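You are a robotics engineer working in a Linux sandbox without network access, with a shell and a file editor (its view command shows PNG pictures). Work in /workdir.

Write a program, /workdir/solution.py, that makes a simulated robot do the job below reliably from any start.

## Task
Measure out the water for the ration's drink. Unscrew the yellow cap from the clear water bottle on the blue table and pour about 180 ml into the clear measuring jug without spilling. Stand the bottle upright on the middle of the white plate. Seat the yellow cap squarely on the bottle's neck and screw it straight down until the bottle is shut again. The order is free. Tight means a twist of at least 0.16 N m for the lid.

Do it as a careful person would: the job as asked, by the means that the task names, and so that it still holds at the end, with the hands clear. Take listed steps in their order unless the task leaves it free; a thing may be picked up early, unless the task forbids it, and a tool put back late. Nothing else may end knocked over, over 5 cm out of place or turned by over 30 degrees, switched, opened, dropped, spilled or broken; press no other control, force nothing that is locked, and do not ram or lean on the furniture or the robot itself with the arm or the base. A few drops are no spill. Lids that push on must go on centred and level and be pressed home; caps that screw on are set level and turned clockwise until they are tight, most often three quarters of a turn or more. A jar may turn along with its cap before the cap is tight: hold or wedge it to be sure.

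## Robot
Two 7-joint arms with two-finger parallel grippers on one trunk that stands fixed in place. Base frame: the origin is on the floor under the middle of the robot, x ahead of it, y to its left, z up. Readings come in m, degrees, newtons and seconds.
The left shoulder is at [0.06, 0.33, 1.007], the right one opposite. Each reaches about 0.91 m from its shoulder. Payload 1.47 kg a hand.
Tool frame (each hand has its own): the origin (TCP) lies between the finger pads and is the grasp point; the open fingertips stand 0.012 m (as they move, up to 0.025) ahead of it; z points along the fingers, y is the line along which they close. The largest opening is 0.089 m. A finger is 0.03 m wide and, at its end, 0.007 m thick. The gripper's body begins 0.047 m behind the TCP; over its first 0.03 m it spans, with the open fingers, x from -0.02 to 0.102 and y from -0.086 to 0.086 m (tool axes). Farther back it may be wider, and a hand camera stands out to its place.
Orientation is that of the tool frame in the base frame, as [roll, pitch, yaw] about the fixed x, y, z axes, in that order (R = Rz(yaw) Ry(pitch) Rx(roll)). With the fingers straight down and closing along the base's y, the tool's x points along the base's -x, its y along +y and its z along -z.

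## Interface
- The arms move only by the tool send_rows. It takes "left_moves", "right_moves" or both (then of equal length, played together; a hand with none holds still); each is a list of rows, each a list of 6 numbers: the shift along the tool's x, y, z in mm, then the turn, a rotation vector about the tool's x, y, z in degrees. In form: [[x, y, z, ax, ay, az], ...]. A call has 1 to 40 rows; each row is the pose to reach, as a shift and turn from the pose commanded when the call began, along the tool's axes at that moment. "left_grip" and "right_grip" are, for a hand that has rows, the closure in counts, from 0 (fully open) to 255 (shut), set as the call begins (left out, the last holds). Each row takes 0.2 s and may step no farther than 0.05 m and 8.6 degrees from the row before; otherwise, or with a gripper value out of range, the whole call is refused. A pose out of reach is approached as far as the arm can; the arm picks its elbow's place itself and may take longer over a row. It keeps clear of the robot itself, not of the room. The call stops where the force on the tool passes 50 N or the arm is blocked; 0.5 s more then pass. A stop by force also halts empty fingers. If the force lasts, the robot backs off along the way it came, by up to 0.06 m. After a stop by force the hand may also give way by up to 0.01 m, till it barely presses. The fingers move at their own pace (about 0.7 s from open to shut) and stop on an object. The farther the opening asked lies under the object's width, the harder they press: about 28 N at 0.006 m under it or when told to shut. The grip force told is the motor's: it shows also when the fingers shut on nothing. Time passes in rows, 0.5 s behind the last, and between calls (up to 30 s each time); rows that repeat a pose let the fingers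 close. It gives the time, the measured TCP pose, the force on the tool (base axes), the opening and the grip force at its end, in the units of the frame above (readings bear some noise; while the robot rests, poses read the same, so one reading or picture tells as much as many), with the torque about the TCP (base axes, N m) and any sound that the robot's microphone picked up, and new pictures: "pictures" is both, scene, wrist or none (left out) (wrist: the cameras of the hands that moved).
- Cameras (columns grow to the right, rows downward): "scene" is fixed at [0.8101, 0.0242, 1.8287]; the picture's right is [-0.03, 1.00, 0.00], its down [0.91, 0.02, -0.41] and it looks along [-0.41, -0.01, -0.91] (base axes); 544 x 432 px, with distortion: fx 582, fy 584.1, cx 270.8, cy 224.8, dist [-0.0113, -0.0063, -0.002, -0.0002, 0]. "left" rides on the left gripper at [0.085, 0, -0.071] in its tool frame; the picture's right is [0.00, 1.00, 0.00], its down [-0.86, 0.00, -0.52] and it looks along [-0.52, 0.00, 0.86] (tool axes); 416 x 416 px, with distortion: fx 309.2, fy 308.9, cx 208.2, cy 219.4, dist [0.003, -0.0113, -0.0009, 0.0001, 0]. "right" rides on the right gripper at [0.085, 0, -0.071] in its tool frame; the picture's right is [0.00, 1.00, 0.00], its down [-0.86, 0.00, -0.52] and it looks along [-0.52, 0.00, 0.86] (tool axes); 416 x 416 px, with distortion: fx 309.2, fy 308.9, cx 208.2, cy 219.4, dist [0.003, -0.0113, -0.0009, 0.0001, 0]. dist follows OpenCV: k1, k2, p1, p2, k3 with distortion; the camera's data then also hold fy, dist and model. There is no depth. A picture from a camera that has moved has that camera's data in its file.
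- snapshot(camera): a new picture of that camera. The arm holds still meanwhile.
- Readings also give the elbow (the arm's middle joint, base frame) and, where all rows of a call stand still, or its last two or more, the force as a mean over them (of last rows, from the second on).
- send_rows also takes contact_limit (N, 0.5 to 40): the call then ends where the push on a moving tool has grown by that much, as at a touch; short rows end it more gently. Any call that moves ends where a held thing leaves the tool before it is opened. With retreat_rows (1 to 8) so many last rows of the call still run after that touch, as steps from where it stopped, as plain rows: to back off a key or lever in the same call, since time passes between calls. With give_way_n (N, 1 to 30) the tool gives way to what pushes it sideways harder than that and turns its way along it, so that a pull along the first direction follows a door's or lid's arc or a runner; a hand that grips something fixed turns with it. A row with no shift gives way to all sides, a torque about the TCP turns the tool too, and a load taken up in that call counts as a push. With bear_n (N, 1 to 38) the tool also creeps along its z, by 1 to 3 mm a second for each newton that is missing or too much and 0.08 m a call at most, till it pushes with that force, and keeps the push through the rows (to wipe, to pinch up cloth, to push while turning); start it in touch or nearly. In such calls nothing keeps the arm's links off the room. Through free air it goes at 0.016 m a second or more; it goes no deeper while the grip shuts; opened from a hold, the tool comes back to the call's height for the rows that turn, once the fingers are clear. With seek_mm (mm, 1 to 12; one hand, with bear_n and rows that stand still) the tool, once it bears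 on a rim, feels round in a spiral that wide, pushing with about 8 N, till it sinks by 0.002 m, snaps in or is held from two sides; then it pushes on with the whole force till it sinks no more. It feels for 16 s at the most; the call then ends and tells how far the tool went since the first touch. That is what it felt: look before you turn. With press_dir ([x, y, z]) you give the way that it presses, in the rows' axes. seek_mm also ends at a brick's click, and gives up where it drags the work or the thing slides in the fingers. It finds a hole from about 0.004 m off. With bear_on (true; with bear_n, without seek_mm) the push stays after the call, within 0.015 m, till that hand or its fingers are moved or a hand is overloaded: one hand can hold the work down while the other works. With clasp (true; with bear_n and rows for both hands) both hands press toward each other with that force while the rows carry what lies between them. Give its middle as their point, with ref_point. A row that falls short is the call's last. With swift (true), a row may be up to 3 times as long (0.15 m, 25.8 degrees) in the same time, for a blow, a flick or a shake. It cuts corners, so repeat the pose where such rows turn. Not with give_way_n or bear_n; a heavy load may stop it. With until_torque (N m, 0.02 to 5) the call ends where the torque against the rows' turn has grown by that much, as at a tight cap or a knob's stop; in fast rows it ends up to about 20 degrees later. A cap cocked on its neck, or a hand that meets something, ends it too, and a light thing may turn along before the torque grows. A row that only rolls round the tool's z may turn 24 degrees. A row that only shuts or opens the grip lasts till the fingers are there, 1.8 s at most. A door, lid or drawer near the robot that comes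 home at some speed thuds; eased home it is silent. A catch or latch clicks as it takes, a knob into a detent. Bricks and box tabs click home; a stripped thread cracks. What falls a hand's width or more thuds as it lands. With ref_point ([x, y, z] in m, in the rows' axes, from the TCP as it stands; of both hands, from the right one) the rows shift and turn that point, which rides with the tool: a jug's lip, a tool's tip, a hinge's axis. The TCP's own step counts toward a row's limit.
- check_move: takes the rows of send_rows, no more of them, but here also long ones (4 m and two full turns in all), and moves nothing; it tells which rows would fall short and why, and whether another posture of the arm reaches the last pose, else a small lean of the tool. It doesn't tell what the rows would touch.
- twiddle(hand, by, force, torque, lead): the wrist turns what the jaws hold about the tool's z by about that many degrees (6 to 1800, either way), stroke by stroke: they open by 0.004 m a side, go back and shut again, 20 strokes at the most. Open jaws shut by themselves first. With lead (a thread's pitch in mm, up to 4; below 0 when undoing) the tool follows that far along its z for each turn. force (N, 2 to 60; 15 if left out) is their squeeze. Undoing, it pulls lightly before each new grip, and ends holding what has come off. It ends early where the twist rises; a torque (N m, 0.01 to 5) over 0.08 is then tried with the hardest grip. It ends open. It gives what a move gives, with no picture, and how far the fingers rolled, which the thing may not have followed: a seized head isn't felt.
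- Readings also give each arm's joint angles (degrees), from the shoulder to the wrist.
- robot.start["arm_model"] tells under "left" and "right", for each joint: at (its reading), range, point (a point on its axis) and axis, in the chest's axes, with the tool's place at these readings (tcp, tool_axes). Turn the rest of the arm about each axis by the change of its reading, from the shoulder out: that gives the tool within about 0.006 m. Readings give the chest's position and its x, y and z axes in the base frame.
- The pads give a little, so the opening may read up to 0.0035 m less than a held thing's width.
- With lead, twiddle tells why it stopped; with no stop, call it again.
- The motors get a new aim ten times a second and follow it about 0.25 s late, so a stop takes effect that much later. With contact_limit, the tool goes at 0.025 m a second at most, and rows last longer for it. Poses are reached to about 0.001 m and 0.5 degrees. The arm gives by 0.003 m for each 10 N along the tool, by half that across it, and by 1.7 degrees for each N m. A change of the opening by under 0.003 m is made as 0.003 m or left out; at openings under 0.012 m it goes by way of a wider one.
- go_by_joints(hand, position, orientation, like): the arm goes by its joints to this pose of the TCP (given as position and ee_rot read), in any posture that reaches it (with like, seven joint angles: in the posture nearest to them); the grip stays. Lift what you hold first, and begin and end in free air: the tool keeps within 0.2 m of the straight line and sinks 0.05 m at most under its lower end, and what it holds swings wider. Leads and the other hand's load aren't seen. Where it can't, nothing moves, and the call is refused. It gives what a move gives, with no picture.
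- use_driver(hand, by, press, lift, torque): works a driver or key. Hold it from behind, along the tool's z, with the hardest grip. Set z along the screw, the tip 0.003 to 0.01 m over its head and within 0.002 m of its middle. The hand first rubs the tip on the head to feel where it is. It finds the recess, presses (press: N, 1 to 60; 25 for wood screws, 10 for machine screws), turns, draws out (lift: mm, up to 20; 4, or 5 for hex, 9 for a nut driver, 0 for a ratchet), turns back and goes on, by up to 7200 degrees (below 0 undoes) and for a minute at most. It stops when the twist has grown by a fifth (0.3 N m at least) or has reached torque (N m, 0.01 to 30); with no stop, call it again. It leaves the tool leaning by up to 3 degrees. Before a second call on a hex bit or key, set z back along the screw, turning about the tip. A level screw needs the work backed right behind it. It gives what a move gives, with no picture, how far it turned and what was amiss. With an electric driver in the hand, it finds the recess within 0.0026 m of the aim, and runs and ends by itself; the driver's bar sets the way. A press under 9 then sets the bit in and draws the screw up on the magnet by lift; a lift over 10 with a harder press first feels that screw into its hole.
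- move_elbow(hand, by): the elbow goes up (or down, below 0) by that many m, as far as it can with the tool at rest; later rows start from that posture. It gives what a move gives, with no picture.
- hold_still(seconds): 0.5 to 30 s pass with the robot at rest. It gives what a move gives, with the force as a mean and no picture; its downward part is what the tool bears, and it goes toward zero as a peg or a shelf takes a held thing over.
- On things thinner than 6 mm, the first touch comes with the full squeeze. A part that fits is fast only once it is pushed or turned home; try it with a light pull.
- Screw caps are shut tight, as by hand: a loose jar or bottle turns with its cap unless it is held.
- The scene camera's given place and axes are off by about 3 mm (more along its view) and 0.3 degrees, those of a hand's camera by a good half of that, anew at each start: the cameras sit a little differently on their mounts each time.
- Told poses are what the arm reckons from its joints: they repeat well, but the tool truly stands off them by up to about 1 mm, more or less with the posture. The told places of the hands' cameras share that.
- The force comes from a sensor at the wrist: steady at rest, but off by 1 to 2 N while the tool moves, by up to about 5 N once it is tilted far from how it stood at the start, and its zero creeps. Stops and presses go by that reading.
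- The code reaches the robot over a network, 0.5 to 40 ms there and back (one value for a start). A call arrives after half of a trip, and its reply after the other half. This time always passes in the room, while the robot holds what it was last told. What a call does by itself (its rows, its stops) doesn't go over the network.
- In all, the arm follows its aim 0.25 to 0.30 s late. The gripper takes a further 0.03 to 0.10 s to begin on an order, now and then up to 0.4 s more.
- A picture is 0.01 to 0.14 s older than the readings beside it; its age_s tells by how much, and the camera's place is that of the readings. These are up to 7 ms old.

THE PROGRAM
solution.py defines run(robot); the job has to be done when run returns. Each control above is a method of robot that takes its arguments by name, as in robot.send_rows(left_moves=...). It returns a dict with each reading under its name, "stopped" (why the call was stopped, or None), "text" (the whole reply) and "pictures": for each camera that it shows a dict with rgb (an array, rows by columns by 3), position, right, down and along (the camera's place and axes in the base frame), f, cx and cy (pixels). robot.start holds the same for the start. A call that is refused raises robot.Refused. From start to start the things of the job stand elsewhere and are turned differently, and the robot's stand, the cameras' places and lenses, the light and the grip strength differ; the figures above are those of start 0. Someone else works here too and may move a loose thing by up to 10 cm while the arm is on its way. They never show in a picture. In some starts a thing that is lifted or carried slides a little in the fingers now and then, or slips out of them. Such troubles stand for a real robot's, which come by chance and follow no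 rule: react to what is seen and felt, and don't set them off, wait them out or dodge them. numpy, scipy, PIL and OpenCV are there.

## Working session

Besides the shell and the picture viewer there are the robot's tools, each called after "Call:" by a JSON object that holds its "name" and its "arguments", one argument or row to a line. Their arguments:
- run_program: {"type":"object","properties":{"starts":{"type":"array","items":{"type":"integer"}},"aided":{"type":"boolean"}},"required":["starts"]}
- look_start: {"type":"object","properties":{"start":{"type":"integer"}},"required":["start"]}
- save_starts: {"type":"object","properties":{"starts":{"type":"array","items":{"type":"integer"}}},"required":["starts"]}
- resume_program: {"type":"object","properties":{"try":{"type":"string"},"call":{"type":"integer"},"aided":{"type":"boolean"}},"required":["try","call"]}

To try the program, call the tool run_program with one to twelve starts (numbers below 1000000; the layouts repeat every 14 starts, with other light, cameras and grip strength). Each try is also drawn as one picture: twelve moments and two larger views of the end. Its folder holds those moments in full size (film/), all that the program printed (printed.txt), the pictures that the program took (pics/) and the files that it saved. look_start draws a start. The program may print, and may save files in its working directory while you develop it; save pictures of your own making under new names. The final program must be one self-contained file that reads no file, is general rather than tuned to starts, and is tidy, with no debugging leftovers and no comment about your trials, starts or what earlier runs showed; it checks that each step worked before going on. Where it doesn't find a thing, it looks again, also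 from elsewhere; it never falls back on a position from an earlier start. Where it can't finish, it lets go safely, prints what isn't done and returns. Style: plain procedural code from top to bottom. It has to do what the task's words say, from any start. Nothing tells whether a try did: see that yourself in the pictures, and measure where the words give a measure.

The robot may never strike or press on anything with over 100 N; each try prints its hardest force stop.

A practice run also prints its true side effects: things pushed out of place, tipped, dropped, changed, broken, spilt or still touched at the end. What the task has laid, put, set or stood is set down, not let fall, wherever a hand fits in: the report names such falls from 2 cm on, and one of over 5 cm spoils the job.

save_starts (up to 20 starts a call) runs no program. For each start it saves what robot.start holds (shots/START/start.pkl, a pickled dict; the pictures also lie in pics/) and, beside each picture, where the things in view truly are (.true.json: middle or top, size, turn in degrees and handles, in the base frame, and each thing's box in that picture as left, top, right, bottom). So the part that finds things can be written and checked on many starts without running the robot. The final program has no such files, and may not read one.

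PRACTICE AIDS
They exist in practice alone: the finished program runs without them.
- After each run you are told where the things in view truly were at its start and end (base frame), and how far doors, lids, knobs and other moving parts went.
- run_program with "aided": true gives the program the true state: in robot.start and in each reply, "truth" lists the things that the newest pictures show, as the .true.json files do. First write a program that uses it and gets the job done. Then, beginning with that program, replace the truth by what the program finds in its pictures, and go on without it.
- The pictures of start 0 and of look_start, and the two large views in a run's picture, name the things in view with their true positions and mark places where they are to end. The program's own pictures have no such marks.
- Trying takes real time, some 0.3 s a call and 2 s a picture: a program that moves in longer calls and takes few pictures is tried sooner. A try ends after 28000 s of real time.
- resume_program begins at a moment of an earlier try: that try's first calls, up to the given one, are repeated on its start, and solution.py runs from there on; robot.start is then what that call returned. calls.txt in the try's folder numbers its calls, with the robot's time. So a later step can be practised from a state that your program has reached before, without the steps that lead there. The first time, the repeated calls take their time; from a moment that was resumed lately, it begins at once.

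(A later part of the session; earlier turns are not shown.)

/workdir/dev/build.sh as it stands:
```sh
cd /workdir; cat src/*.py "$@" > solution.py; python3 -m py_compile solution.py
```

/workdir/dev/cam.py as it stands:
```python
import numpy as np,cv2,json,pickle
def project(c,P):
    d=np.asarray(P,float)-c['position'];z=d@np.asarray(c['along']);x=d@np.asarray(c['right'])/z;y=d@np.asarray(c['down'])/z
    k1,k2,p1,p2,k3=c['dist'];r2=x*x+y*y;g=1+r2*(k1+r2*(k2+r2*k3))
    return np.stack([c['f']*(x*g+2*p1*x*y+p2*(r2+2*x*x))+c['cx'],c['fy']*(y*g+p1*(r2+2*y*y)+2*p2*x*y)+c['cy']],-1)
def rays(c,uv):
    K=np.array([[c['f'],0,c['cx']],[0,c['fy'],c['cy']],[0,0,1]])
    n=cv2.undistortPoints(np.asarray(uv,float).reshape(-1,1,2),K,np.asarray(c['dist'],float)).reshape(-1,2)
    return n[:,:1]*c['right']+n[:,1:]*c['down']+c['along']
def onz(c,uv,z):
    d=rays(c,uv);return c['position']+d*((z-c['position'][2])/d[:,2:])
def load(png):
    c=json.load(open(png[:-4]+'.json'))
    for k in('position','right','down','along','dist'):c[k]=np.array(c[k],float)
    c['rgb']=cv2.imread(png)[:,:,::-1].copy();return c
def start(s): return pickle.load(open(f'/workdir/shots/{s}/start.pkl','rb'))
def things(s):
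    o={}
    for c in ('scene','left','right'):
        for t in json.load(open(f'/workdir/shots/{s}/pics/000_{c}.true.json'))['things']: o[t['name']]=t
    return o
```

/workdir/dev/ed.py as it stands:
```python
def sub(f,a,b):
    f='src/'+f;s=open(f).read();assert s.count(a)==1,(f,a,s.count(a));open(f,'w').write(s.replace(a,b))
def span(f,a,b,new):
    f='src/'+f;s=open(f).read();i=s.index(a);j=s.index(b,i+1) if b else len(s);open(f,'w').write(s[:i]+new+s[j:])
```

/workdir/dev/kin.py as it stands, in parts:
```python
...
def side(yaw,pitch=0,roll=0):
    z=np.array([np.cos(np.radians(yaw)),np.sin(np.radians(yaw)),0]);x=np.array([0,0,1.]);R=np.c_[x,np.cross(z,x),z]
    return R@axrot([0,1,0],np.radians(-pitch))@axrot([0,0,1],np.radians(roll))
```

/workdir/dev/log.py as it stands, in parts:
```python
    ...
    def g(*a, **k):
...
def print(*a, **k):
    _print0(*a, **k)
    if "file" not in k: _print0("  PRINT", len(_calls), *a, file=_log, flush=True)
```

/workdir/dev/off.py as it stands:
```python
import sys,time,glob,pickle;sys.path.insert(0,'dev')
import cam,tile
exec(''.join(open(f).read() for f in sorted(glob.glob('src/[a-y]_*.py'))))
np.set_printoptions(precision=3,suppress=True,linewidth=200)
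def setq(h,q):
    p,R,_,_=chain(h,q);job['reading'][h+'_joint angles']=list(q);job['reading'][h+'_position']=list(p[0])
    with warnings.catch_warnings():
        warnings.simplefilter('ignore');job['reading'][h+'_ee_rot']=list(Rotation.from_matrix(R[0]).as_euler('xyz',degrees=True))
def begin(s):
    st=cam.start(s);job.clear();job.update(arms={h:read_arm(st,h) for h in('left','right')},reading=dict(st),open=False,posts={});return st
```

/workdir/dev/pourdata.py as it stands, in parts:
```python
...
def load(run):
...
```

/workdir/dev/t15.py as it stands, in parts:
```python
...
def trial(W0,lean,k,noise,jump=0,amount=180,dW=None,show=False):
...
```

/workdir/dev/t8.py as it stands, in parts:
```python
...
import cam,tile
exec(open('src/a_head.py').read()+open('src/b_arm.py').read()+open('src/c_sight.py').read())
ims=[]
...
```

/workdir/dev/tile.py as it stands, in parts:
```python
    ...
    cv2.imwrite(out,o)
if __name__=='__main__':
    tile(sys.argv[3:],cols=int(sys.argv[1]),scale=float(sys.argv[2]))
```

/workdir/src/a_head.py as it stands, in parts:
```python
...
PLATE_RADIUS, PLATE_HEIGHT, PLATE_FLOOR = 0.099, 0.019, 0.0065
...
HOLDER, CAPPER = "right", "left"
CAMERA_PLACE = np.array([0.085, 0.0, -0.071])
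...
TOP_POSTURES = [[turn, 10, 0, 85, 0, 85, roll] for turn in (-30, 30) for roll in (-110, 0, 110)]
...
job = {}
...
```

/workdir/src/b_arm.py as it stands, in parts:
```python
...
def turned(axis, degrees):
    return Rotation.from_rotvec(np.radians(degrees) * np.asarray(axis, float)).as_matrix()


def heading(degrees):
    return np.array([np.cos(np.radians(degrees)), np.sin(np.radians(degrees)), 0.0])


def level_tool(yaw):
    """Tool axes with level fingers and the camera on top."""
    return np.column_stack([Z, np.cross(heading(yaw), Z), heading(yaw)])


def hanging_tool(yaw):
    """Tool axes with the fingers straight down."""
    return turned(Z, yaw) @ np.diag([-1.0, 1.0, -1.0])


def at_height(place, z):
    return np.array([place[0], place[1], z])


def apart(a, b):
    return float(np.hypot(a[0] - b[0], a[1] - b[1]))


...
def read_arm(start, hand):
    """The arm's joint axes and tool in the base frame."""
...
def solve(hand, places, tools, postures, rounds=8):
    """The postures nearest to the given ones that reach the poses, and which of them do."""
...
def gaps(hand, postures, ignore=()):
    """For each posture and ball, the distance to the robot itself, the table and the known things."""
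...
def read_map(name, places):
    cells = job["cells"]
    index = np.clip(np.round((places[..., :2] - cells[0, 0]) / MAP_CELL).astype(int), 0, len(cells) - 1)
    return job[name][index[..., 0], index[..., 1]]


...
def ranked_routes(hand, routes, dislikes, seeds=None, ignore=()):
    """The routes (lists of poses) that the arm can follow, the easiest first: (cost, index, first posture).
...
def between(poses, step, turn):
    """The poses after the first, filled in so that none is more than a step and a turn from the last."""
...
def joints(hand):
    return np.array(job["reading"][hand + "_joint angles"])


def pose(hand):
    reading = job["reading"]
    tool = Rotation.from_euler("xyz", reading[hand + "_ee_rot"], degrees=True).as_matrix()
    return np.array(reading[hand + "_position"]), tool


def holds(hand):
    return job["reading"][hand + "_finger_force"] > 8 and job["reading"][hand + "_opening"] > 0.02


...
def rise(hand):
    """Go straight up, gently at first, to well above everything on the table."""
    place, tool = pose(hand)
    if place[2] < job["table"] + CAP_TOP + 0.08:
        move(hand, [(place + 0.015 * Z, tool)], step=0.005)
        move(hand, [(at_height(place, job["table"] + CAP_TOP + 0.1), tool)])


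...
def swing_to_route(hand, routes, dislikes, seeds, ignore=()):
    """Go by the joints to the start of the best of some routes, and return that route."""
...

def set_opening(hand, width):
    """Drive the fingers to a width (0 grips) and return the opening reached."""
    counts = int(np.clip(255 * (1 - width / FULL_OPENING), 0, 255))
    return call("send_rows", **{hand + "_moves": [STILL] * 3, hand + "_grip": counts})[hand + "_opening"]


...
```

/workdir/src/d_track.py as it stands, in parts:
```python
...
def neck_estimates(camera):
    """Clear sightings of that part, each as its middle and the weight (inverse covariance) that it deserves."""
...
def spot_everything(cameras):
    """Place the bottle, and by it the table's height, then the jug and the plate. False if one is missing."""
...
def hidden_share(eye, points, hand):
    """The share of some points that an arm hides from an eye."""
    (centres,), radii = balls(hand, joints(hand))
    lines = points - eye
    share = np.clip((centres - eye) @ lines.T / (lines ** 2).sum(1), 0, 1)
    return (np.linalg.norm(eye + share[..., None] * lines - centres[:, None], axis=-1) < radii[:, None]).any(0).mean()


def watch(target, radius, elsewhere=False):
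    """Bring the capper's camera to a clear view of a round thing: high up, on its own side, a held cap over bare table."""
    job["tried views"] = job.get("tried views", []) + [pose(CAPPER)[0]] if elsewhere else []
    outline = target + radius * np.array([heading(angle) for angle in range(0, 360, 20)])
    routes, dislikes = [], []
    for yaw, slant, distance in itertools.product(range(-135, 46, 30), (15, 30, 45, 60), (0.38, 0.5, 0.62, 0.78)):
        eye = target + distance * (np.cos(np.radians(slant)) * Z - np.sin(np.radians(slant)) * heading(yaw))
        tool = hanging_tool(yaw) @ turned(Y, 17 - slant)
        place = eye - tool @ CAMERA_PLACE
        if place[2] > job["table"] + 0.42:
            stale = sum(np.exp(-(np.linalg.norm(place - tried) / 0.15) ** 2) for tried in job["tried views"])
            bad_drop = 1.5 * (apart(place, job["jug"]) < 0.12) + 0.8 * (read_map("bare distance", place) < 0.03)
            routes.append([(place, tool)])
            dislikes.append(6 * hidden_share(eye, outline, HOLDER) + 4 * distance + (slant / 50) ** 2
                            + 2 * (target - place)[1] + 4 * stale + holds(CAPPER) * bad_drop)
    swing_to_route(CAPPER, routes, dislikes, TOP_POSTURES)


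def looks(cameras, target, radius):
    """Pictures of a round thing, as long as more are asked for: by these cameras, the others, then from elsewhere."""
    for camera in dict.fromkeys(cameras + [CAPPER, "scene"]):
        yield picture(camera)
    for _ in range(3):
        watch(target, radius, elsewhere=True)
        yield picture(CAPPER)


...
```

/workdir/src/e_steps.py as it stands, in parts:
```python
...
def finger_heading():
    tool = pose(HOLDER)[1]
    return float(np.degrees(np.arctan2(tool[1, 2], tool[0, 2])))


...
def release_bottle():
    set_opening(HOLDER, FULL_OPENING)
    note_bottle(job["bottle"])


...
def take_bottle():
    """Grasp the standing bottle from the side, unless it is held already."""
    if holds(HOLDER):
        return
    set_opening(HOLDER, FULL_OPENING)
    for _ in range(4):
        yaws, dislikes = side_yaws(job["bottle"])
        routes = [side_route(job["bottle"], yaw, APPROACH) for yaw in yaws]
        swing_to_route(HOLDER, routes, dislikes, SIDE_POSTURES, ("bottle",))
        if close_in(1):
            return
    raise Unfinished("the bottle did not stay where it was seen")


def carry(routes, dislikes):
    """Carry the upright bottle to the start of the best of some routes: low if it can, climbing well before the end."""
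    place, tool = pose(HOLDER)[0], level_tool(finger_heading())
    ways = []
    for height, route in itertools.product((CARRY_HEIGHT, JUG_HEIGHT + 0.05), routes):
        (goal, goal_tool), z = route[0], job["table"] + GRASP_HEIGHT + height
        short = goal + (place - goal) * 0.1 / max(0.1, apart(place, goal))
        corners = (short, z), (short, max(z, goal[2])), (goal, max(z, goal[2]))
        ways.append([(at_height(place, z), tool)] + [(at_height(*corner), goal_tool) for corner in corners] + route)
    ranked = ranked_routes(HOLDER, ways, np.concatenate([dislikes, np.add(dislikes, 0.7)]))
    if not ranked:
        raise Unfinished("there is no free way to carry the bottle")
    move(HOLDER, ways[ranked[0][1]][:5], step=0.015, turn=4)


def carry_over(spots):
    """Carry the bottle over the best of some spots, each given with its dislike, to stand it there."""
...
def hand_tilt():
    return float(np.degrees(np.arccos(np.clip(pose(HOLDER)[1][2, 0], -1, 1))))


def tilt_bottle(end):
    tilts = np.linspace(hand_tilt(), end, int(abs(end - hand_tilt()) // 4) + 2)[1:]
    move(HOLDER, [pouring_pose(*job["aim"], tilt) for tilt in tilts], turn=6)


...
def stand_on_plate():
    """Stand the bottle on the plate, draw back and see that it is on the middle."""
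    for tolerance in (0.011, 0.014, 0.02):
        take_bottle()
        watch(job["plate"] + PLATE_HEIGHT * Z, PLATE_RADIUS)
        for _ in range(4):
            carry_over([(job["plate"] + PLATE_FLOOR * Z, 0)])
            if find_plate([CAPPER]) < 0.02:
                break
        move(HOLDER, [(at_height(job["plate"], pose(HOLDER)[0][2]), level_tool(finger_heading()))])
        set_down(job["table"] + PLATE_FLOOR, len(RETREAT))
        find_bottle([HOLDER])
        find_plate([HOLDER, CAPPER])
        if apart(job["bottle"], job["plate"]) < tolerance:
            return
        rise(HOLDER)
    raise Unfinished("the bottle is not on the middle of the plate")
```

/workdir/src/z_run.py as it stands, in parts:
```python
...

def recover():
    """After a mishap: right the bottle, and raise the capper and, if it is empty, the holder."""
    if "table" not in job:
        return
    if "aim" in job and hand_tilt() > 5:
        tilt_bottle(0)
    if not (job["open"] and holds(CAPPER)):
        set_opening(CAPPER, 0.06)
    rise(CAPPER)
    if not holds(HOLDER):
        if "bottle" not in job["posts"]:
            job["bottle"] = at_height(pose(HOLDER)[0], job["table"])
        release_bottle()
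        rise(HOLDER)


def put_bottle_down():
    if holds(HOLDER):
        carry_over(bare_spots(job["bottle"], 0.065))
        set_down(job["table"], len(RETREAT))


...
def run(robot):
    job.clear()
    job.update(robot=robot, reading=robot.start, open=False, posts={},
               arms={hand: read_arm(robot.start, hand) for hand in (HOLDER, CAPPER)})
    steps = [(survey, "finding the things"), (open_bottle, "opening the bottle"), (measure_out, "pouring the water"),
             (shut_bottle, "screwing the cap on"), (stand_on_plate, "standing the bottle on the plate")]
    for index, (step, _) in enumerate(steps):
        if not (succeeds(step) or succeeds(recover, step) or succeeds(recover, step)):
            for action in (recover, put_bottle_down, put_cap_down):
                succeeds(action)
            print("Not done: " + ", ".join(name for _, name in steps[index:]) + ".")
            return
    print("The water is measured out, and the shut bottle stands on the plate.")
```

```bash
cd /workdir && python3 - <<'EOF'
s=open('dev/mock.py').read()
s=s.replace("""assert g['spot_everything'](list(st['pictures'].values()));maps[s]=dict(job)""","""T=cam.things(s);job['table']=0.7495
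        for k,n in(('bottle','water bottle'),('jug','measuring jug'),('plate','side plate')):job[k]=at_height(T[n]['centre'],0.7495)
        g['map_table'](list(st['pictures'].values()));maps[s]=dict(job)""")
open('dev/mock.py','w').write(s)
EOF
time N=2 python3 dev/mock.py 0 14 0 0 0
```

```text
10 10 bottle [0.571 0.083] jug [0.477 0.4  ] plate [ 0.774 -0.299] gap 0.018 ('left', 'take_cap', 17) 4s 
      Trouble: there is no free way to carry the bottle. @pen/__init__/_launch/_bootstrap/worker/stand_on_plate/carry_over/carry 
      Not done: standing the bottle on the plate.
failed 1 of 14
real	0m27.616s
user	0m50.326s
sys	0m0.206s
```

```bash
cd /workdir && time N=2 python3 dev/mock.py 0 140 10 0.05 0.08 2>&1 | cut -c1-220 | sed 's/@.*worker/@/'
```

```text
1 1 bottle [ 0.448 -0.236] jug [ 0.62  -0.112] plate [ 0.381 -0.669] gap 0.018 ('left', 'take_cap', 16) 5s 
      Trouble: the left hand has no free way to its next place. @/stand_on_plate/watch/swing_to_route 
      Not done: standing the bottle on the plate.
15 1 bottle [ 0.407 -0.274] jug [ 0.576 -0.045] plate [ 0.421 -0.71 ] gap 0.018 ('left', 'take_cap', 16) 4s 
      Trouble: the left hand has no free way to its next place. @/stand_on_plate/watch/swing_to_route 
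      Not done: standing the bottle on the plate.
20 6 bottle [ 0.361 -0.53 ] jug [ 0.495 -0.113] plate [ 0.303 -0.769] gap 0.018 ('left', 'take_cap', 17) 5s 
      Trouble: the left hand has no free way to its next place. @/stand_on_plate/watch/swing_to_route 
      Not done: standing the bottle on the plate.
22 8 bottle [ 0.553 -0.134] jug [0.432 0.225] plate [ 0.747 -0.347] gap 0.018 ('left', 'take_cap', 17) 5s 
      Trouble: the left hand has no free way to its next place. @/stand_on_plate/watch/swing_to_route 
      Not done: standing the bottle on the plate.
34 6 bottle [ 0.414 -0.415] jug [ 0.628 -0.129] plate [ 0.336 -0.76 ] gap 0.018 ('left', 'take_cap', 17) 4s 
      Trouble: the left hand has no free way to its next place. @/stand_on_plate/watch/swing_to_route 
      Not done: standing the bottle on the plate.
43 1 bottle [ 0.358 -0.325] jug [ 0.428 -0.078] plate [ 0.318 -0.747] gap 0.018 ('left', 'take_cap', 16) 4s 
      Trouble: the left hand has no free way to its next place. @/stand_on_plate/watch/swing_to_route 
      Not done: standing the bottle on the plate.
47 5 bottle [ 0.515 -0.   ] jug [0.48  0.173] plate [ 0.945 -0.297] gap 0.018 ('left', 'take_cap', 16) 4s 
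      Trouble: the left hand has no free way to its next place. @/stand_on_plate/watch/swing_to_route 
      Not done: standing the bottle on the plate.
59 3 bottle [ 0.744 -0.21 ] jug [0.4   0.124] plate [ 0.903 -0.417] gap 0.018 ('left', 'take_cap', 16) 5s 
      Trouble: the left hand has no free way to its next place. @/stand_on_plate/watch/swing_to_route 
      Not done: standing the bottle on the plate.
61 5 bottle [0.664 0.005] jug [0.572 0.195] plate [ 0.923 -0.322] gap 0.018 ('left', 'take_cap', 16) 4s 
      Trouble: the left hand has no free way to its next place. @/stand_on_plate/watch/swing_to_route 
      Not done: standing the bottle on the plate.
66 10 bottle [0.648 0.096] jug [0.464 0.283] plate [ 0.89  -0.345] gap 0.018 ('left', 'take_cap', 16) 4s 
      Trouble: the left hand has no free way to its next place. @/stand_on_plate/watch/swing_to_route 
      Not done: standing the bottle on the plate.
76 6 bottle [ 0.438 -0.331] jug [ 0.532 -0.069] plate [ 0.43  -0.692] gap 0.017 ('right', 'tilt_bottle', 16) 6s 
      Trouble: the left hand has no free way to its next place. @/stand_on_plate/watch/swing_to_route 
      Not done: standing the bottle on the plate.
118 6 bottle [ 0.377 -0.414] jug [ 0.484 -0.071] plate [ 0.412 -0.744] gap 0.012 ('right', 'tilt_bottle', 16) 3s 
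      Trouble: the left hand has no free way to its next place. @/stand_on_plate/watch/swing_to_route 
      Not done: standing the bottle on the plate.
failed 12 of 140
real	4m4.243s
user	8m3.146s
sys	0m1.374s
```

```bash
cd /workdir && python3 - <<'EOF'
exec(open('dev/ed.py').read())
sub('d_track.py','(0.38, 0.5, 0.62, 0.78)):','(0.38, 0.5, 0.62, 0.78, 1)):')
EOF
cat > /tmp/d.py <<'EOF'
import sys;sys.argv=['x','0','0','0','0','0']
src=open('dev/mock.py').read().replace("if __name__=='__main__':","if 0:");exec(src)
c0=carry
def carry(routes,dislikes):
    _print('carry from',pose(HOLDER)[0],round(finger_heading()),joints(HOLDER).round(),'L',pose(CAPPER)[0],joints(CAPPER).round())
    try:c0(routes,dislikes)
    except Unfinished:
        place,tool=pose(HOLDER)[0],level_tool(finger_heading())
        for r in routes[::2]:
            q=joints(HOLDER)[None];z=job['table']+0.15;out=[]
            for p,t in between([pose(HOLDER),(at_height(place,z),tool),(at_height(r[0][0],z),r[0][1])]+r,0.04,10):
                q,ok=solve(HOLDER,p[None],t[None],q,5);g=gaps(HOLDER,q)
                if not ok[0] or g.min()<0.003:out=[p,q.round(),ok,g.min().round(3),g.argmin()];break
            _print(out)
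        raise SystemExit
_print(trial(10))
EOF
python3 /tmp/d.py; python3 -c "
import pickle;s=pickle.load(open('/workdir/shots/10/start.pkl','rb'));print(s['arm_model']['right']['range'])"
```

```text
carry from [0.571 0.083 0.838] 79 [  56.   54.  -38.  111.  140.   95. -144.] L [0.37  0.293 1.276] [  31.  -25.   -8.   90.  -16.  109. -118.]
carry from [0.346 0.352 1.032] 110 [  81.   40.  -37.   92.  126.   78. -124.] L [0.37  0.293 1.276] [  31.  -25.   -8.   90.  -16.  109. -118.]
carry from [0.571 0.083 0.838] 69 [  62.   51.  -39.  117.  151.   89. -146.] L [0.24  0.235 1.275] [ 15. -69.  -5. 126.  17.  85. 151.]
(10, 10, 'bottle [0.571 0.083] jug [0.477 0.4  ] plate [ 0.774 -0.299]', [], (np.float64(0.018217750769113732), 'left', 'take_cap', 17), 4.193475723266602)
[[-175.0, 175.0], [-116.0, 118.0], [-175.0, 175.0], [-3.0, 181.0], [-175.0, 175.0], [-95.0, 178.0], [-175.0, 175.0]]
```

```bash
cd /workdir && cat > /tmp/e.py <<'EOF'
exec(open('dev/ed.py').read())
span('d_track.py','def watch(','def looks(','''def watch(target, radius, elsewhere=False):
    """Bring the capper's camera to a clear view of a round thing, high up and on its own side.

    A cap that it holds is kept over bare table where that can be done.
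    """
    job["poor views"] += [pose(CAPPER)[0]] * elsewhere
    outline = target + radius * np.array([heading(angle) for angle in range(0, 360, 20)])
    routes, dislikes = [], []
    for yaw, slant, distance in itertools.product(range(-135, 46, 30), (15, 30, 45, 60), (0.38, 0.5, 0.62, 0.78, 1)):
        eye = target + distance * (np.cos(np.radians(slant)) * Z - np.sin(np.radians(slant)) * heading(yaw))
        tool = hanging_tool(yaw) @ turned(Y, 17 - slant)
        place = eye - tool @ CAMERA_PLACE
        if place[2] > job["table"] + 0.42:
            poor = sum(np.exp(-(np.linalg.norm(place - view) / 0.15) ** 2) for view in job["poor views"])
            bad_drop = 1.5 * (apart(place, job["jug"]) < 0.12) + 0.8 * (read_map("bare distance", place) < 0.03)
            routes.append([(place, tool)])
            dislikes.append(6 * hidden_share(eye, outline, HOLDER) + 4 * distance + (slant / 50) ** 2
                            + 2 * (target - place)[1] + 4 * poor + holds(CAPPER) * bad_drop)
    swing_to_route(CAPPER, routes, dislikes, TOP_POSTURES)


''')
span('z_run.py','def recover():','def put_bottle_down','''def recover():
    """After a mishap: right the bottle, raise the empty holder and take the capper out of its way."""
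    if "cells" not in job:
        return
    if "aim" in job and hand_tilt() > 5:
        tilt_bottle(0)
    if not (job["open"] and holds(CAPPER)):
        set_opening(CAPPER, 0.06)
    job["poor views"].append(pose(CAPPER)[0])
    rise(CAPPER)
    if not holds(HOLDER):
        if "bottle" not in job["posts"]:
            job["bottle"] = at_height(pose(HOLDER)[0], job["table"])
        release_bottle()
        rise(HOLDER)
    aside = at_height(job["arms"][CAPPER]["points"][1] + 0.35 * X, job["table"] + 0.48)
    swing_to_route(CAPPER, [[(aside, hanging_tool(0))]], [0], TOP_POSTURES)


''')
sub('z_run.py','''    job.update(robot=robot, reading=robot.start, open=False, posts={},
               arms={hand: read_arm(robot.start, hand) for hand in (HOLDER, CAPPER)})''','''    job.update({"robot": robot, "reading": robot.start, "open": False, "posts": {}, "poor views": [],
                "arms": {hand: read_arm(robot.start, hand) for hand in (HOLDER, CAPPER)}})''')
EOF
python3 /tmp/e.py; time N=2 python3 dev/mock.py 0 280 15 0.07 0.1 2>&1 | cut -c1-220 | sed 's/@.*worker/@/'
```

```text
18 4 bottle [0.542 0.113] jug [0.493 0.32 ] plate [ 0.766 -0.275] gap 0.018 ('left', 'take_cap', 16) 5s 
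      Trouble: there is no free way to carry the bottle. @/stand_on_plate/carry_over/carry 
      Trouble: the left hand has no free way to its next place. @/recover/swing_to_route 
      Not done: standing the bottle on the plate.
94 10 bottle [0.552 0.207] jug [0.563 0.445] plate [ 0.765 -0.252] gap 0.018 ('left', 'take_cap', 17) 7s 
      Trouble: there is no free way to carry the bottle. @/stand_on_plate/carry_over/carry 
      Trouble: the left hand has no free way to its next place. @/recover/swing_to_route 
      Not done: standing the bottle on the plate.
113 1 bottle [ 0.262 -0.332] jug [ 0.451 -0.156] plate [ 0.186 -0.599] gap 0.006 ('right', 'tilt_bottle', 16) 5s 
      Trouble: there is no free way to carry the bottle. @/stand_on_plate/carry_over/carry 
      Trouble: the left hand has no free way to its next place. @/recover/swing_to_route 
      Not done: standing the bottle on the plate.
127 1 bottle [ 0.308 -0.337] jug [ 0.484 -0.111] plate [ 0.181 -0.617] gap 0.018 ('left', 'take_cap', 17) 5s 
      Trouble: there is no free way to carry the bottle. @/stand_on_plate/carry_over/carry 
      Trouble: the left hand has no free way to its next place. @/recover/swing_to_route 
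      Not done: standing the bottle on the plate.
201 5 bottle [ 0.542 -0.021] jug [0.442 0.128] plate [ 1.014 -0.303] gap 0.018 ('left', 'take_cap', 17) 3s 
      Trouble: there is no free way to carry the bottle. @/stand_on_plate/carry_over/carry 
      Trouble: the left hand has no free way to its next place. @/recover/swing_to_route 
      Not done: standing the bottle on the plate.
243 5 bottle [ 0.707 -0.041] jug [0.499 0.312] plate [ 0.976 -0.352] gap 0.018 ('right', 'tilt_bottle', 13) 4s 
      Trouble: there is no free way to carry the bottle. @/stand_on_plate/carry_over/carry 
      Trouble: the left hand has no free way to its next place. @/recover/swing_to_route 
      Not done: standing the bottle on the plate.
257 5 bottle [ 0.7   -0.061] jug [0.512 0.131] plate [ 0.984 -0.28 ] gap 0.018 ('left', 'take_cap', 16) 4s 
      Trouble: there is no free way to carry the bottle. @/stand_on_plate/carry_over/carry 
      Trouble: the left hand has no free way to its next place. @/recover/swing_to_route 
      Not done: standing the bottle on the plate.
failed 7 of 280
real	8m30.099s
user	16m46.769s
sys	0m2.946s
```

```bash
cd /workdir && sed -i 's/_print(trial(10))/_print(trial(int(os.environ["S"])))/; s/sys.argv=.*/sys.argv=["x","0","0","15","0.07","0.1"]/' /tmp/d.py && for s in 18 94 113 127 243; do echo == $s; S=$s python3 /tmp/d.py | sed 's/array//g; s/np.float64//g; s/np.int64//g'; done
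```

```text
== 18
carry from [0.542 0.113 0.838] 83 [  60.   53.  -38.  111.  139.   95. -144.] L [0.386 0.213 1.276] [  31.  -16.   -1.   83.  -14.  110. -110.]
carry from [0.368 0.258 1.031] 116 [  77.   36.  -43.  102.  117.   94. -126.] L [0.386 0.213 1.276] [  31.  -16.   -1.   83.  -14.  110. -110.]
carry from [0.542 0.113 0.837] 73 [  67.   51.  -40.  118.  152.   89. -145.] L [ 0.447 -0.189  1.184] [  50.   23.   15.   61.  -26.   79. -131.]
[([ 0.635, -0.049,  0.9  ]), ([[  69.,   36.,  -45.,  129.,  173.,   67., -155.]]), ([False]), (0.023), (5)]
[([ 0.673, -0.113,  0.9  ]), ([[  63.,   39.,  -47.,  127.,  173.,   67., -151.]]), ([False]), (0.014), (5)]
[([ 0.71 , -0.178,  0.9  ]), ([[  55.,   45.,  -51.,  123.,  167.,   73., -142.]]), ([ True]), (0.001), (4)]
[([ 0.673, -0.113,  0.9  ]), ([[  54.,   46.,  -51.,  122.,  150.,   89., -138.]]), ([ True]), (0.001), (4)]
[([ 0.635, -0.049,  0.9  ]), ([[  55.,   48.,  -51.,  119.,  141.,   96., -138.]]), ([ True]), (0.002), (4)]
[([ 0.617, -0.017,  0.9  ]), ([[  55.,   49.,  -50.,  116.,  136.,  100., -137.]]), ([ True]), (0.003), (4)]
[([ 0.635, -0.049,  0.9  ]), ([[  45.,   56.,  -51.,  105.,  130.,  110., -134.]]), ([ True]), (-0.003), (3)]
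== 94
carry from [0.552 0.207 0.838] 78 [  68.   59.  -37.  100.  153.   81. -140.] L [0.552 0.434 1.187] [   5.   14.  -22.   63.    7.  105. -151.]
carry from [0.551 0.134 0.837] 73 [  67.   54.  -40.  113.  153.   87. -143.] L [0.456 0.338 1.276] [  21.  -11.  -12.   79.  -13.  104. -130.]
carry from [0.424 0.428 1.031] 97 [  78.   57.  -41.   66.  139.   61. -115.] L [0.456 0.338 1.276] [  21.  -11.  -12.   79.  -13.  104. -130.]
carry from [0.551 0.134 0.837] 73 [  68.   54.  -40.  113.  153.   88. -143.] L [ 0.447 -0.167  1.184] [  48.   17.   14.   68.  -25.   76. -132.]
[([ 0.641, -0.027,  0.9  ]), ([[  70.,   38.,  -45.,  126.,  173.,   65., -154.]]), ([False]), (0.025), (5)]
[([ 0.676, -0.091,  0.9  ]), ([[  65.,   40.,  -47.,  124.,  173.,   66., -150.]]), ([False]), (0.019), (5)]
[([ 0.765, -0.252,  0.9  ]), ([[  48.,   50.,  -50.,  113.,  173.,   64., -142.]]), ([False]), (0.003), (3)]
[([ 0.73 , -0.188,  0.9  ]), ([[  46.,   52.,  -53.,  114.,  154.,   87., -134.]]), ([ True]), (-0.0), (3)]
[([ 0.676, -0.091,  0.9  ]), ([[  49.,   53.,  -52.,  113.,  142.,   99., -134.]]), ([ True]), (0.002), (3)]
[([ 0.658, -0.059,  0.9  ]), ([[  47.,   56.,  -52.,  106.,  135.,  106., -132.]]), ([ True]), (0.002), (3)]
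[([ 0.747, -0.22 ,  0.9  ]), ([[  -2.,   89.,  -54.,   29.,  138.,  118., -108.]]), ([False]), (0.103), (9)]
== 113
carry from [ 0.262 -0.332  0.838] 79 [-128.   53.   56.  152.   11.   72. -141.] L [ 0.363 -0.132  1.173] [  48.   11.   16.   73.  -13.   88. -133.]
carry from [ 0.29  -0.249  0.838] 79 [-116.   52.   57.  161.   25.   57. -149.] L [ 0.214 -0.092  1.224] [  58.  -13.   21.   94.  -21.   85. -117.]
carry from [ 0.323 -0.213  1.032] 114 [-106.   42.   92.  140.   36.   90. -124.] L [ 0.214 -0.092  1.224] [  58.  -13.   21.   94.  -21.   85. -117.]
carry from [ 0.29  -0.249  0.837] 89 [-104.   50.   56.  154.   25.   65. -148.] L [-0.01   0.131  1.275] [  8. -85.   4. 119.  48. 115. 148.]
[([ 0.209, -0.521,  0.9  ]), ([[ -77.,   63.,   76.,  140.,  -59.,  149., -160.]]), ([ True]), (-0.0), (22)]
[([ 0.259, -0.352,  0.9  ]), ([[-173.,   20.,   90.,  174.,   38.,   82., -161.]]), ([False]), (0.008), (7)]
[([ 0.255, -0.366,  0.9  ]), ([[-173.,   17.,   86.,  171.,   40.,   84., -162.]]), ([False]), (0.017), (14)]
[([ 0.25 , -0.383,  0.9  ]), ([[-173.,   19.,   79.,  168.,   39.,   84., -160.]]), ([False]), (0.02), (14)]
[([ 0.233, -0.44 ,  0.9  ]), ([[-173.,   19.,   70.,  163.,   40.,   86., -160.]]), ([False]), (0.032), (14)]
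[([ 0.196, -0.564,  0.9  ]), ([[-173.,   27.,   59.,  152.,   45.,   83., -154.]]), ([False]), (0.1), (9)]
[]
== 127
carry from [ 0.308 -0.337  0.838] 78 [-120.   55.   56.  148.   18.   69. -141.] L [ 0.396 -0.087  1.173] [  43.    6.   13.   79.  -10.   85. -139.]
carry from [ 0.298 -0.227  0.837] 83 [-108.   53.   58.  160.   29.   56. -150.] L [ 0.338 -0.072  1.276] [  47.    9.   16.   56.  -13.  106. -136.]
carry from [ 0.345 -0.129  1.031] 97 [-112.   42.  109.  154.   57.   66. -129.] L [ 0.338 -0.072  1.276] [  47.    9.   16.   56.  -13.  106. -136.]
carry from [ 0.258 -0.227  0.838] 97 [-102.   49.   55.  156.   21.   66. -148.] L [-0.015  0.113  1.275] [ 10. -85.   7. 119.  49. 112. 150.]
[([ 0.19 , -0.571,  0.9  ]), ([[ -91.,   63.,   82.,  159.,  -84.,  152., -173.]]), ([False]), (0.014), (22)]
[([ 0.237, -0.335,  0.9  ]), ([[-173.,   18.,   88.,  172.,   33.,   86., -161.]]), ([False]), (-0.005), (14)]
[([ 0.239, -0.325,  0.9  ]), ([[-169.,   25.,   81.,  169.,   30.,   82., -155.]]), ([ True]), (0.002), (14)]
[([ 0.236, -0.338,  0.9  ]), ([[-166.,   25.,   78.,  167.,   29.,   84., -155.]]), ([ True]), (0.002), (14)]
[([ 0.22 , -0.422,  0.9  ]), ([[-173.,   22.,   69.,  161.,   32.,   87., -157.]]), ([False]), (0.016), (14)]
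[([ 0.181, -0.617,  0.9  ]), ([[-173.,   28.,   58.,  149.,   53.,   79., -154.]]), ([False]), (0.1), (9)]
[]
== 243
carry from [ 0.707 -0.041  0.837] 54 [  48.   58.  -41.  105.  155.   84. -140.] L [0.487 0.301 1.187] [  16.   -4.  -12.   84.    1.  101. -131.]
carry from [0.592 0.04  0.838] 65 [  59.   50.  -40.  119.  151.   90. -146.] L [0.392 0.205 1.276] [  31.  -15.   -1.   81.  -14.  110. -109.]
carry from [0.363 0.347 1.032] 76 [  96.   31.  -38.  103.  161.   44. -147.] L [0.392 0.205 1.276] [  31.  -15.   -1.   81.  -14.  110. -109.]
carry from [0.592 0.04  0.838] 65 [  60.   51.  -41.  119.  152.   90. -145.] L [0.442 0.183 1.275] [ 17. -35.  -5. 115.  21.  64. 144.]
[([ 0.757, -0.128,  0.9  ]), ([[  53.,   48.,  -44.,  109.,  173.,   59., -147.]]), ([False]), (0.1), (11)]
[([ 0.812, -0.184,  0.9  ]), ([[  45.,   56.,  -46.,   98.,  173.,   57., -141.]]), ([False]), (0.101), (9)]
[([ 0.976, -0.352,  0.9  ]), ([[   9.,   89.,  -50.,   25.,  173.,   24., -127.]]), ([False]), (0.1), (11)]
[([ 0.976, -0.352,  0.9  ]), ([[  -5.,   98.,  -62.,    5.,  165.,   40., -105.]]), ([False]), (0.091), (9)]
[([ 0.921, -0.296,  0.9  ]), ([[   0.,   92.,  -59.,   25.,  158.,   73., -105.]]), ([False]), (0.099), (9)]
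[([ 0.867, -0.24 ,  0.9  ]), ([[   2.,   89.,  -52.,   31.,  147.,   91., -107.]]), ([False]), (0.102), (9)]
[([ 0.839, -0.212,  0.9  ]), ([[  -3.,   93.,  -54.,   19.,  146.,   98., -104.]]), ([False]), (0.102), (9)]
```

```bash
cd /workdir && cat > /tmp/e.py <<'EOF'
exec(open('dev/ed.py').read())
sub('z_run.py','''    aside = at_height(job["arms"][CAPPER]["points"][1] + 0.35 * X, job["table"] + 0.48)
    swing_to_route(CAPPER, [[(aside, hanging_tool(0))]], [0], TOP_POSTURES)
''','''    stand_aside()
''')
sub('b_arm.py','''def set_opening(hand, width):''','''def stand_aside():
    """Take the capper out of the holder's way."""
    shoulder = at_height(job["arms"][CAPPER]["points"][1], job["table"] + 0.48)
    routes = [[(shoulder + 0.35 * heading(bearing), hanging_tool(yaw))] for bearing in (0, 30) for yaw in (-60, 60, 120)]
    swing_to_route(CAPPER, routes, np.zeros(len(routes)), TOP_POSTURES)


def set_opening(hand, width):''')
sub('e_steps.py','''    ranked = ranked_routes(HOLDER, ways, np.concatenate([dislikes, np.add(dislikes, 0.7)]))
    if not ranked:
''','''    dislikes = np.concatenate([dislikes, np.add(dislikes, 0.7)])
    ranked = ranked_routes(HOLDER, ways, dislikes)
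    if not ranked:
        stand_aside()
        ranked = ranked_routes(HOLDER, ways, dislikes)
    if not ranked:
''')
sub('e_steps.py','''        watch(job["plate"] + PLATE_HEIGHT * Z, PLATE_RADIUS)
        for _ in range(4):
            carry_over([(job["plate"] + PLATE_FLOOR * Z, 0)])
''','''        for _ in range(4):
            stand_aside()
            carry_over([(job["plate"] + PLATE_FLOOR * Z, 0)])
            watch(job["plate"] + PLATE_HEIGHT * Z, PLATE_RADIUS)
''')
EOF
python3 /tmp/e.py; time N=2 python3 dev/mock.py 0 280 15 0.07 0.1 2>&1 | cut -c1-220 | sed 's/@.*worker/@/'
```

```text
113 1 bottle [ 0.262 -0.332] jug [ 0.451 -0.156] plate [ 0.186 -0.599] gap 0.006 ('right', 'tilt_bottle', 16) 4s 
      Trouble: there is no free way to carry the bottle. @/stand_on_plate/carry_over/carry 
      Not done: standing the bottle on the plate.
127 1 bottle [ 0.308 -0.337] jug [ 0.484 -0.111] plate [ 0.181 -0.617] gap 0.018 ('left', 'take_cap', 17) 4s 
      Trouble: there is no free way to carry the bottle. @/stand_on_plate/carry_over/carry 
      Not done: standing the bottle on the plate.
201 5 bottle [ 0.542 -0.021] jug [0.442 0.128] plate [ 1.014 -0.303] gap 0.018 ('left', 'take_cap', 17) 3s 
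      Trouble: there is no free way to carry the bottle. @/stand_on_plate/carry_over/carry 
      Not done: standing the bottle on the plate.
243 5 bottle [ 0.707 -0.041] jug [0.499 0.312] plate [ 0.976 -0.352] gap 0.018 ('right', 'tilt_bottle', 13) 4s 
      Trouble: there is no free way to carry the bottle. @/stand_on_plate/carry_over/carry 
      Not done: standing the bottle on the plate.
257 5 bottle [ 0.7   -0.061] jug [0.512 0.131] plate [ 0.984 -0.28 ] gap 0.018 ('left', 'take_cap', 16) 5s 
      Trouble: there is no free way to carry the bottle. @/stand_on_plate/carry_over/carry 
      Not done: standing the bottle on the plate.
failed 5 of 280
real	7m21.420s
user	14m32.679s
sys	0m2.559s
```

Call:
{"name": "save_starts", "arguments": {
  "starts": [200,201,202,203,204,205,206,207,208,209,210,211,212,213,214,215,216,217,218,219]
}}

```text
shots/200: start.pkl, pics/000_scene.true.json, pics/000_right.true.json, pics/000_left.true.json
shots/201: start.pkl, pics/000_scene.true.json, pics/000_right.true.json, pics/000_left.true.json
shots/202: start.pkl, pics/000_scene.true.json, pics/000_right.true.json, pics/000_left.true.json
shots/203: start.pkl, pics/000_scene.true.json, pics/000_right.true.json, pics/000_left.true.json
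shots/204: start.pkl, pics/000_scene.true.json, pics/000_right.true.json, pics/000_left.true.json
shots/205: start.pkl, pics/000_scene.true.json, pics/000_right.true.json, pics/000_left.true.json
shots/206: start.pkl, pics/000_scene.true.json, pics/000_right.true.json, pics/000_left.true.json
shots/207: start.pkl, pics/000_scene.true.json, pics/000_right.true.json, pics/000_left.true.json
shots/208: start.pkl, pics/000_scene.true.json, pics/000_right.true.json, pics/000_left.true.json
shots/209: start.pkl, pics/000_scene.true.json, pics/000_right.true.json, pics/000_left.true.json
shots/210: start.pkl, pics/000_scene.true.json, pics/000_right.true.json, pics/000_left.true.json
shots/211: start.pkl, pics/000_scene.true.json, pics/000_right.true.json, pics/000_left.true.json
shots/212: start.pkl, pics/000_scene.true.json, pics/000_right.true.json, pics/000_left.true.json
shots/213: start.pkl, pics/000_scene.true.json, pics/000_right.true.json, pics/000_left.true.json
shots/214: start.pkl, pics/000_scene.true.json, pics/000_right.true.json, pics/000_left.true.json
shots/215: start.pkl, pics/000_scene.true.json, pics/000_right.true.json, pics/000_left.true.json
shots/216: start.pkl, pics/000_scene.true.json, pics/000_right.true.json, pics/000_left.true.json
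shots/217: start.pkl, pics/000_scene.true.json, pics/000_right.true.json, pics/000_left.true.json
shots/218: start.pkl, pics/000_scene.true.json, pics/000_right.true.json, pics/000_left.true.json
shots/219: start.pkl, pics/000_scene.true.json, pics/000_right.true.json, pics/000_left.true.json
```

Call:
{"name": "save_starts", "arguments": {
  "starts": [220,221,222,223,224,225,226,227,228,229,230,231,232,233,234,235,236,237,238,239]
}}

```text
shots/220: start.pkl, pics/000_scene.true.json, pics/000_right.true.json, pics/000_left.true.json
shots/221: start.pkl, pics/000_scene.true.json, pics/000_right.true.json, pics/000_left.true.json
shots/222: start.pkl, pics/000_scene.true.json, pics/000_right.true.json, pics/000_left.true.json
shots/223: start.pkl, pics/000_scene.true.json, pics/000_right.true.json, pics/000_left.true.json
shots/224: start.pkl, pics/000_scene.true.json, pics/000_right.true.json, pics/000_left.true.json
shots/225: start.pkl, pics/000_scene.true.json, pics/000_right.true.json, pics/000_left.true.json
shots/226: start.pkl, pics/000_scene.true.json, pics/000_right.true.json, pics/000_left.true.json
shots/227: start.pkl, pics/000_scene.true.json, pics/000_right.true.json, pics/000_left.true.json
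shots/228: start.pkl, pics/000_scene.true.json, pics/000_right.true.json, pics/000_left.true.json
shots/229: start.pkl, pics/000_scene.true.json, pics/000_right.true.json, pics/000_left.true.json
shots/230: start.pkl, pics/000_scene.true.json, pics/000_right.true.json, pics/000_left.true.json
shots/231: start.pkl, pics/000_scene.true.json, pics/000_right.true.json, pics/000_left.true.json
shots/232: start.pkl, pics/000_scene.true.json, pics/000_right.true.json, pics/000_left.true.json
shots/233: start.pkl, pics/000_scene.true.json, pics/000_right.true.json, pics/000_left.true.json
shots/234: start.pkl, pics/000_scene.true.json, pics/000_right.true.json, pics/000_left.true.json
shots/235: start.pkl, pics/000_scene.true.json, pics/000_right.true.json, pics/000_left.true.json
shots/236: start.pkl, pics/000_scene.true.json, pics/000_right.true.json, pics/000_left.true.json
shots/237: start.pkl, pics/000_scene.true.json, pics/000_right.true.json, pics/000_left.true.json
shots/238: start.pkl, pics/000_scene.true.json, pics/000_right.true.json, pics/000_left.true.json
shots/239: start.pkl, pics/000_scene.true.json, pics/000_right.true.json, pics/000_left.true.json
```

Call:
{"name": "save_starts", "arguments": {
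  "starts": [240,241,242,243,244,245,246,247,248,249,250,251,252,253,254,255,256,257,258,259]
}}

```text
shots/240: start.pkl, pics/000_scene.true.json, pics/000_right.true.json, pics/000_left.true.json
shots/241: start.pkl, pics/000_scene.true.json, pics/000_right.true.json, pics/000_left.true.json
shots/242: start.pkl, pics/000_scene.true.json, pics/000_right.true.json, pics/000_left.true.json
shots/243: start.pkl, pics/000_scene.true.json, pics/000_right.true.json, pics/000_left.true.json
shots/244: start.pkl, pics/000_scene.true.json, pics/000_right.true.json, pics/000_left.true.json
shots/245: start.pkl, pics/000_scene.true.json, pics/000_right.true.json, pics/000_left.true.json
shots/246: start.pkl, pics/000_scene.true.json, pics/000_right.true.json, pics/000_left.true.json
shots/247: start.pkl, pics/000_scene.true.json, pics/000_right.true.json, pics/000_left.true.json
shots/248: start.pkl, pics/000_scene.true.json, pics/000_right.true.json, pics/000_left.true.json
shots/249: start.pkl, pics/000_scene.true.json, pics/000_right.true.json, pics/000_left.true.json
shots/250: start.pkl, pics/000_scene.true.json, pics/000_right.true.json, pics/000_left.true.json
shots/251: start.pkl, pics/000_scene.true.json, pics/000_right.true.json, pics/000_left.true.json
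shots/252: start.pkl, pics/000_scene.true.json, pics/000_right.true.json, pics/000_left.true.json
shots/253: start.pkl, pics/000_scene.true.json, pics/000_right.true.json, pics/000_left.true.json
shots/254: start.pkl, pics/000_scene.true.json, pics/000_right.true.json, pics/000_left.true.json
shots/255: start.pkl, pics/000_scene.true.json, pics/000_right.true.json, pics/000_left.true.json
shots/256: start.pkl, pics/000_scene.true.json, pics/000_right.true.json, pics/000_left.true.json
shots/257: start.pkl, pics/000_scene.true.json, pics/000_right.true.json, pics/000_left.true.json
shots/258: start.pkl, pics/000_scene.true.json, pics/000_right.true.json, pics/000_left.true.json
shots/259: start.pkl, pics/000_scene.true.json, pics/000_right.true.json, pics/000_left.true.json
```

Call:
{"name": "save_starts", "arguments": {
  "starts": [260,261,262,263,264,265,266,267,268,269,270,271,272,273,274,275,276,277,278,279]
}}

```text
shots/260: start.pkl, pics/000_scene.true.json, pics/000_right.true.json, pics/000_left.true.json
shots/261: start.pkl, pics/000_scene.true.json, pics/000_right.true.json, pics/000_left.true.json
shots/262: start.pkl, pics/000_scene.true.json, pics/000_right.true.json, pics/000_left.true.json
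shots/263: start.pkl, pics/000_scene.true.json, pics/000_right.true.json, pics/000_left.true.json
shots/264: start.pkl, pics/000_scene.true.json, pics/000_right.true.json, pics/000_left.true.json
shots/265: start.pkl, pics/000_scene.true.json, pics/000_right.true.json, pics/000_left.true.json
shots/266: start.pkl, pics/000_scene.true.json, pics/000_right.true.json, pics/000_left.true.json
shots/267: start.pkl, pics/000_scene.true.json, pics/000_right.true.json, pics/000_left.true.json
shots/268: start.pkl, pics/000_scene.true.json, pics/000_right.true.json, pics/000_left.true.json
shots/269: start.pkl, pics/000_scene.true.json, pics/000_right.true.json, pics/000_left.true.json
shots/270: start.pkl, pics/000_scene.true.json, pics/000_right.true.json, pics/000_left.true.json
shots/271: start.pkl, pics/000_scene.true.json, pics/000_right.true.json, pics/000_left.true.json
shots/272: start.pkl, pics/000_scene.true.json, pics/000_right.true.json, pics/000_left.true.json
shots/273: start.pkl, pics/000_scene.true.json, pics/000_right.true.json, pics/000_left.true.json
shots/274: start.pkl, pics/000_scene.true.json, pics/000_right.true.json, pics/000_left.true.json
shots/275: start.pkl, pics/000_scene.true.json, pics/000_right.true.json, pics/000_left.true.json
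shots/276: start.pkl, pics/000_scene.true.json, pics/000_right.true.json, pics/000_left.true.json
shots/277: start.pkl, pics/000_scene.true.json, pics/000_right.true.json, pics/000_left.true.json
shots/278: start.pkl, pics/000_scene.true.json, pics/000_right.true.json, pics/000_left.true.json
shots/279: start.pkl, pics/000_scene.true.json, pics/000_right.true.json, pics/000_left.true.json
```

```bash
cd /workdir && cat > dev/t29.py <<'EOF'
exec(open('dev/off.py').read())
import os
errs=[]
for s in sorted(int(d) for d in os.listdir('shots')):
    if len(sys.argv)>1 and str(s) not in sys.argv[1:]:continue
    st=begin(s);T=cam.things(s);cams=list(st['pictures'].values())
    ok=spot_everything(cams)
    tr={'bottle':T['water bottle']['centre'],'plate':T['side plate']['centre'],'jug':np.array(T['measuring jug']['centre'])-0.0135*heading(T['measuring jug']['yaw'])} if all(k in T for k in('water bottle','side plate','measuring jug')) else None
    if not ok or tr is None:
        print(s,s%14,'found' if ok else 'NOT FOUND',[k for k in('bottle','plate','jug') if k in job],list(T),[(n,len(neck_estimates(c))) for n,c in st['pictures'].items()]);continue
    e=[1000*apart(job[k],tr[k]) for k in('bottle','jug','plate')]+[1000*(job['table']-0.7495),1000*job['table doubt']];errs.append(e)
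    if max(np.abs(e))>13:print(s,s%14,np.round(e))
print(np.percentile(np.abs(errs),[50,90,100],axis=0))
EOF
time python3 dev/t29.py
```

```text
4 4 NOT FOUND [] ['water bottle', 'measuring jug', 'side plate', 'lid'] [('scene', 1), ('right', 0), ('left', 1)]
6 6 NOT FOUND [] ['water bottle', 'measuring jug', 'side plate', 'lid'] [('scene', 1), ('right', 1), ('left', 0)]
10 10 [ 4. 11. 15.  1.  6.]
13 13 NOT FOUND ['bottle', 'plate'] ['water bottle', 'measuring jug', 'side plate', 'lid'] [('scene', 1), ('right', 1), ('left', 1)]
15 1 NOT FOUND [] ['water bottle', 'measuring jug', 'side plate', 'lid'] [('scene', 0), ('right', 1), ('left', 0)]
206 10 [ 9.  5. 14. -8.  7.]
207 11 NOT FOUND [] ['water bottle', 'measuring jug', 'side plate', 'lid'] [('scene', 1), ('right', 1), ('left', 0)]
211 1 NOT FOUND [] ['water bottle', 'measuring jug', 'side plate', 'lid', 'dial'] [('scene', 1), ('right', 0), ('left', 0)]
216 6 NOT FOUND [] ['water bottle', 'measuring jug', 'side plate', 'lid'] [('scene', 1), ('right', 1), ('left', 0)]
217 7 NOT FOUND [] ['water bottle', 'measuring jug', 'side plate', 'lid'] [('scene', 1), ('right', 0), ('left', 0)]
222 12 NOT FOUND [] ['water bottle', 'measuring jug', 'side plate', 'lid'] [('scene', 1), ('right', 0), ('left', 0)]
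228 4 NOT FOUND [] ['water bottle', 'measuring jug', 'side plate', 'lid', 'dial'] [('scene', 1), ('right', 0), ('left', 0)]
235 11 NOT FOUND [] ['water bottle', 'measuring jug', 'side plate', 'lid'] [('scene', 1), ('right', 0), ('left', 0)]
237 13 NOT FOUND ['bottle', 'plate'] ['water bottle', 'measuring jug', 'side plate', 'lid'] [('scene', 1), ('right', 1), ('left', 1)]
248 10 [ 4.  3. 20. -3.  7.]
250 12 NOT FOUND [] ['water bottle', 'measuring jug', 'side plate', 'lid'] [('scene', 1), ('right', 0), ('left', 0)]
251 13 NOT FOUND ['bottle', 'plate'] ['water bottle', 'measuring jug', 'side plate', 'lid'] [('scene', 1), ('right', 1), ('left', 1)]
253 1 NOT FOUND [] ['water bottle', 'measuring jug', 'side plate', 'lid'] [('scene', 0), ('right', 0), ('left', 1)]
258 6 NOT FOUND [] ['water bottle', 'measuring jug', 'side plate', 'lid'] [('scene', 1), ('right', 1), ('left', 0)]
261 9 NOT FOUND [] ['water bottle', 'measuring jug', 'side plate', 'lid'] [('scene', 1), ('right', 0), ('left', 0)]
265 13 NOT FOUND ['bottle', 'plate'] ['water bottle', 'measuring jug', 'side plate', 'lid'] [('scene', 1), ('right', 1), ('left', 1)]
267 1 NOT FOUND [] ['water bottle', 'measuring jug', 'side plate', 'lid', 'dial'] [('scene', 1), ('right', 0), ('left', 0)]
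272 6 NOT FOUND [] ['water bottle', 'measuring jug', 'side plate', 'lid', 'dial', 'kitchen timer'] [('scene', 1), ('right', 1), ('left', 0)]
275 9 NOT FOUND [] ['water bottle', 'measuring jug', 'side plate', 'lid'] [('scene', 1), ('right', 0), ('left', 1)]
278 12 NOT FOUND [] ['water bottle', 'measuring jug', 'side plate', 'lid'] [('scene', 1), ('right', 0), ('left', 0)]
[[ 2.49   3.02   4.657  1.846  5.717]
 [ 5.099  7.406  8.87   5.012  8.001]
 [ 8.569 12.316 20.307  9.854  8.781]]
real	2m34.878s
user	2m28.141s
sys	0m9.523s
```

```bash
cd /workdir && sh dev/build.sh dev/log.py && tail -5 solution.py
```

```text
        _pk.dump(_calls, open("calls.pkl", "wb")); print("calls", len(_calls), "time", job["reading"].get("time_s"))
_print0 = print
def print(*a, **k):
    _print0(*a, **k)
    if "file" not in k: _print0("  PRINT", len(_calls), *a, file=_log, flush=True)
```

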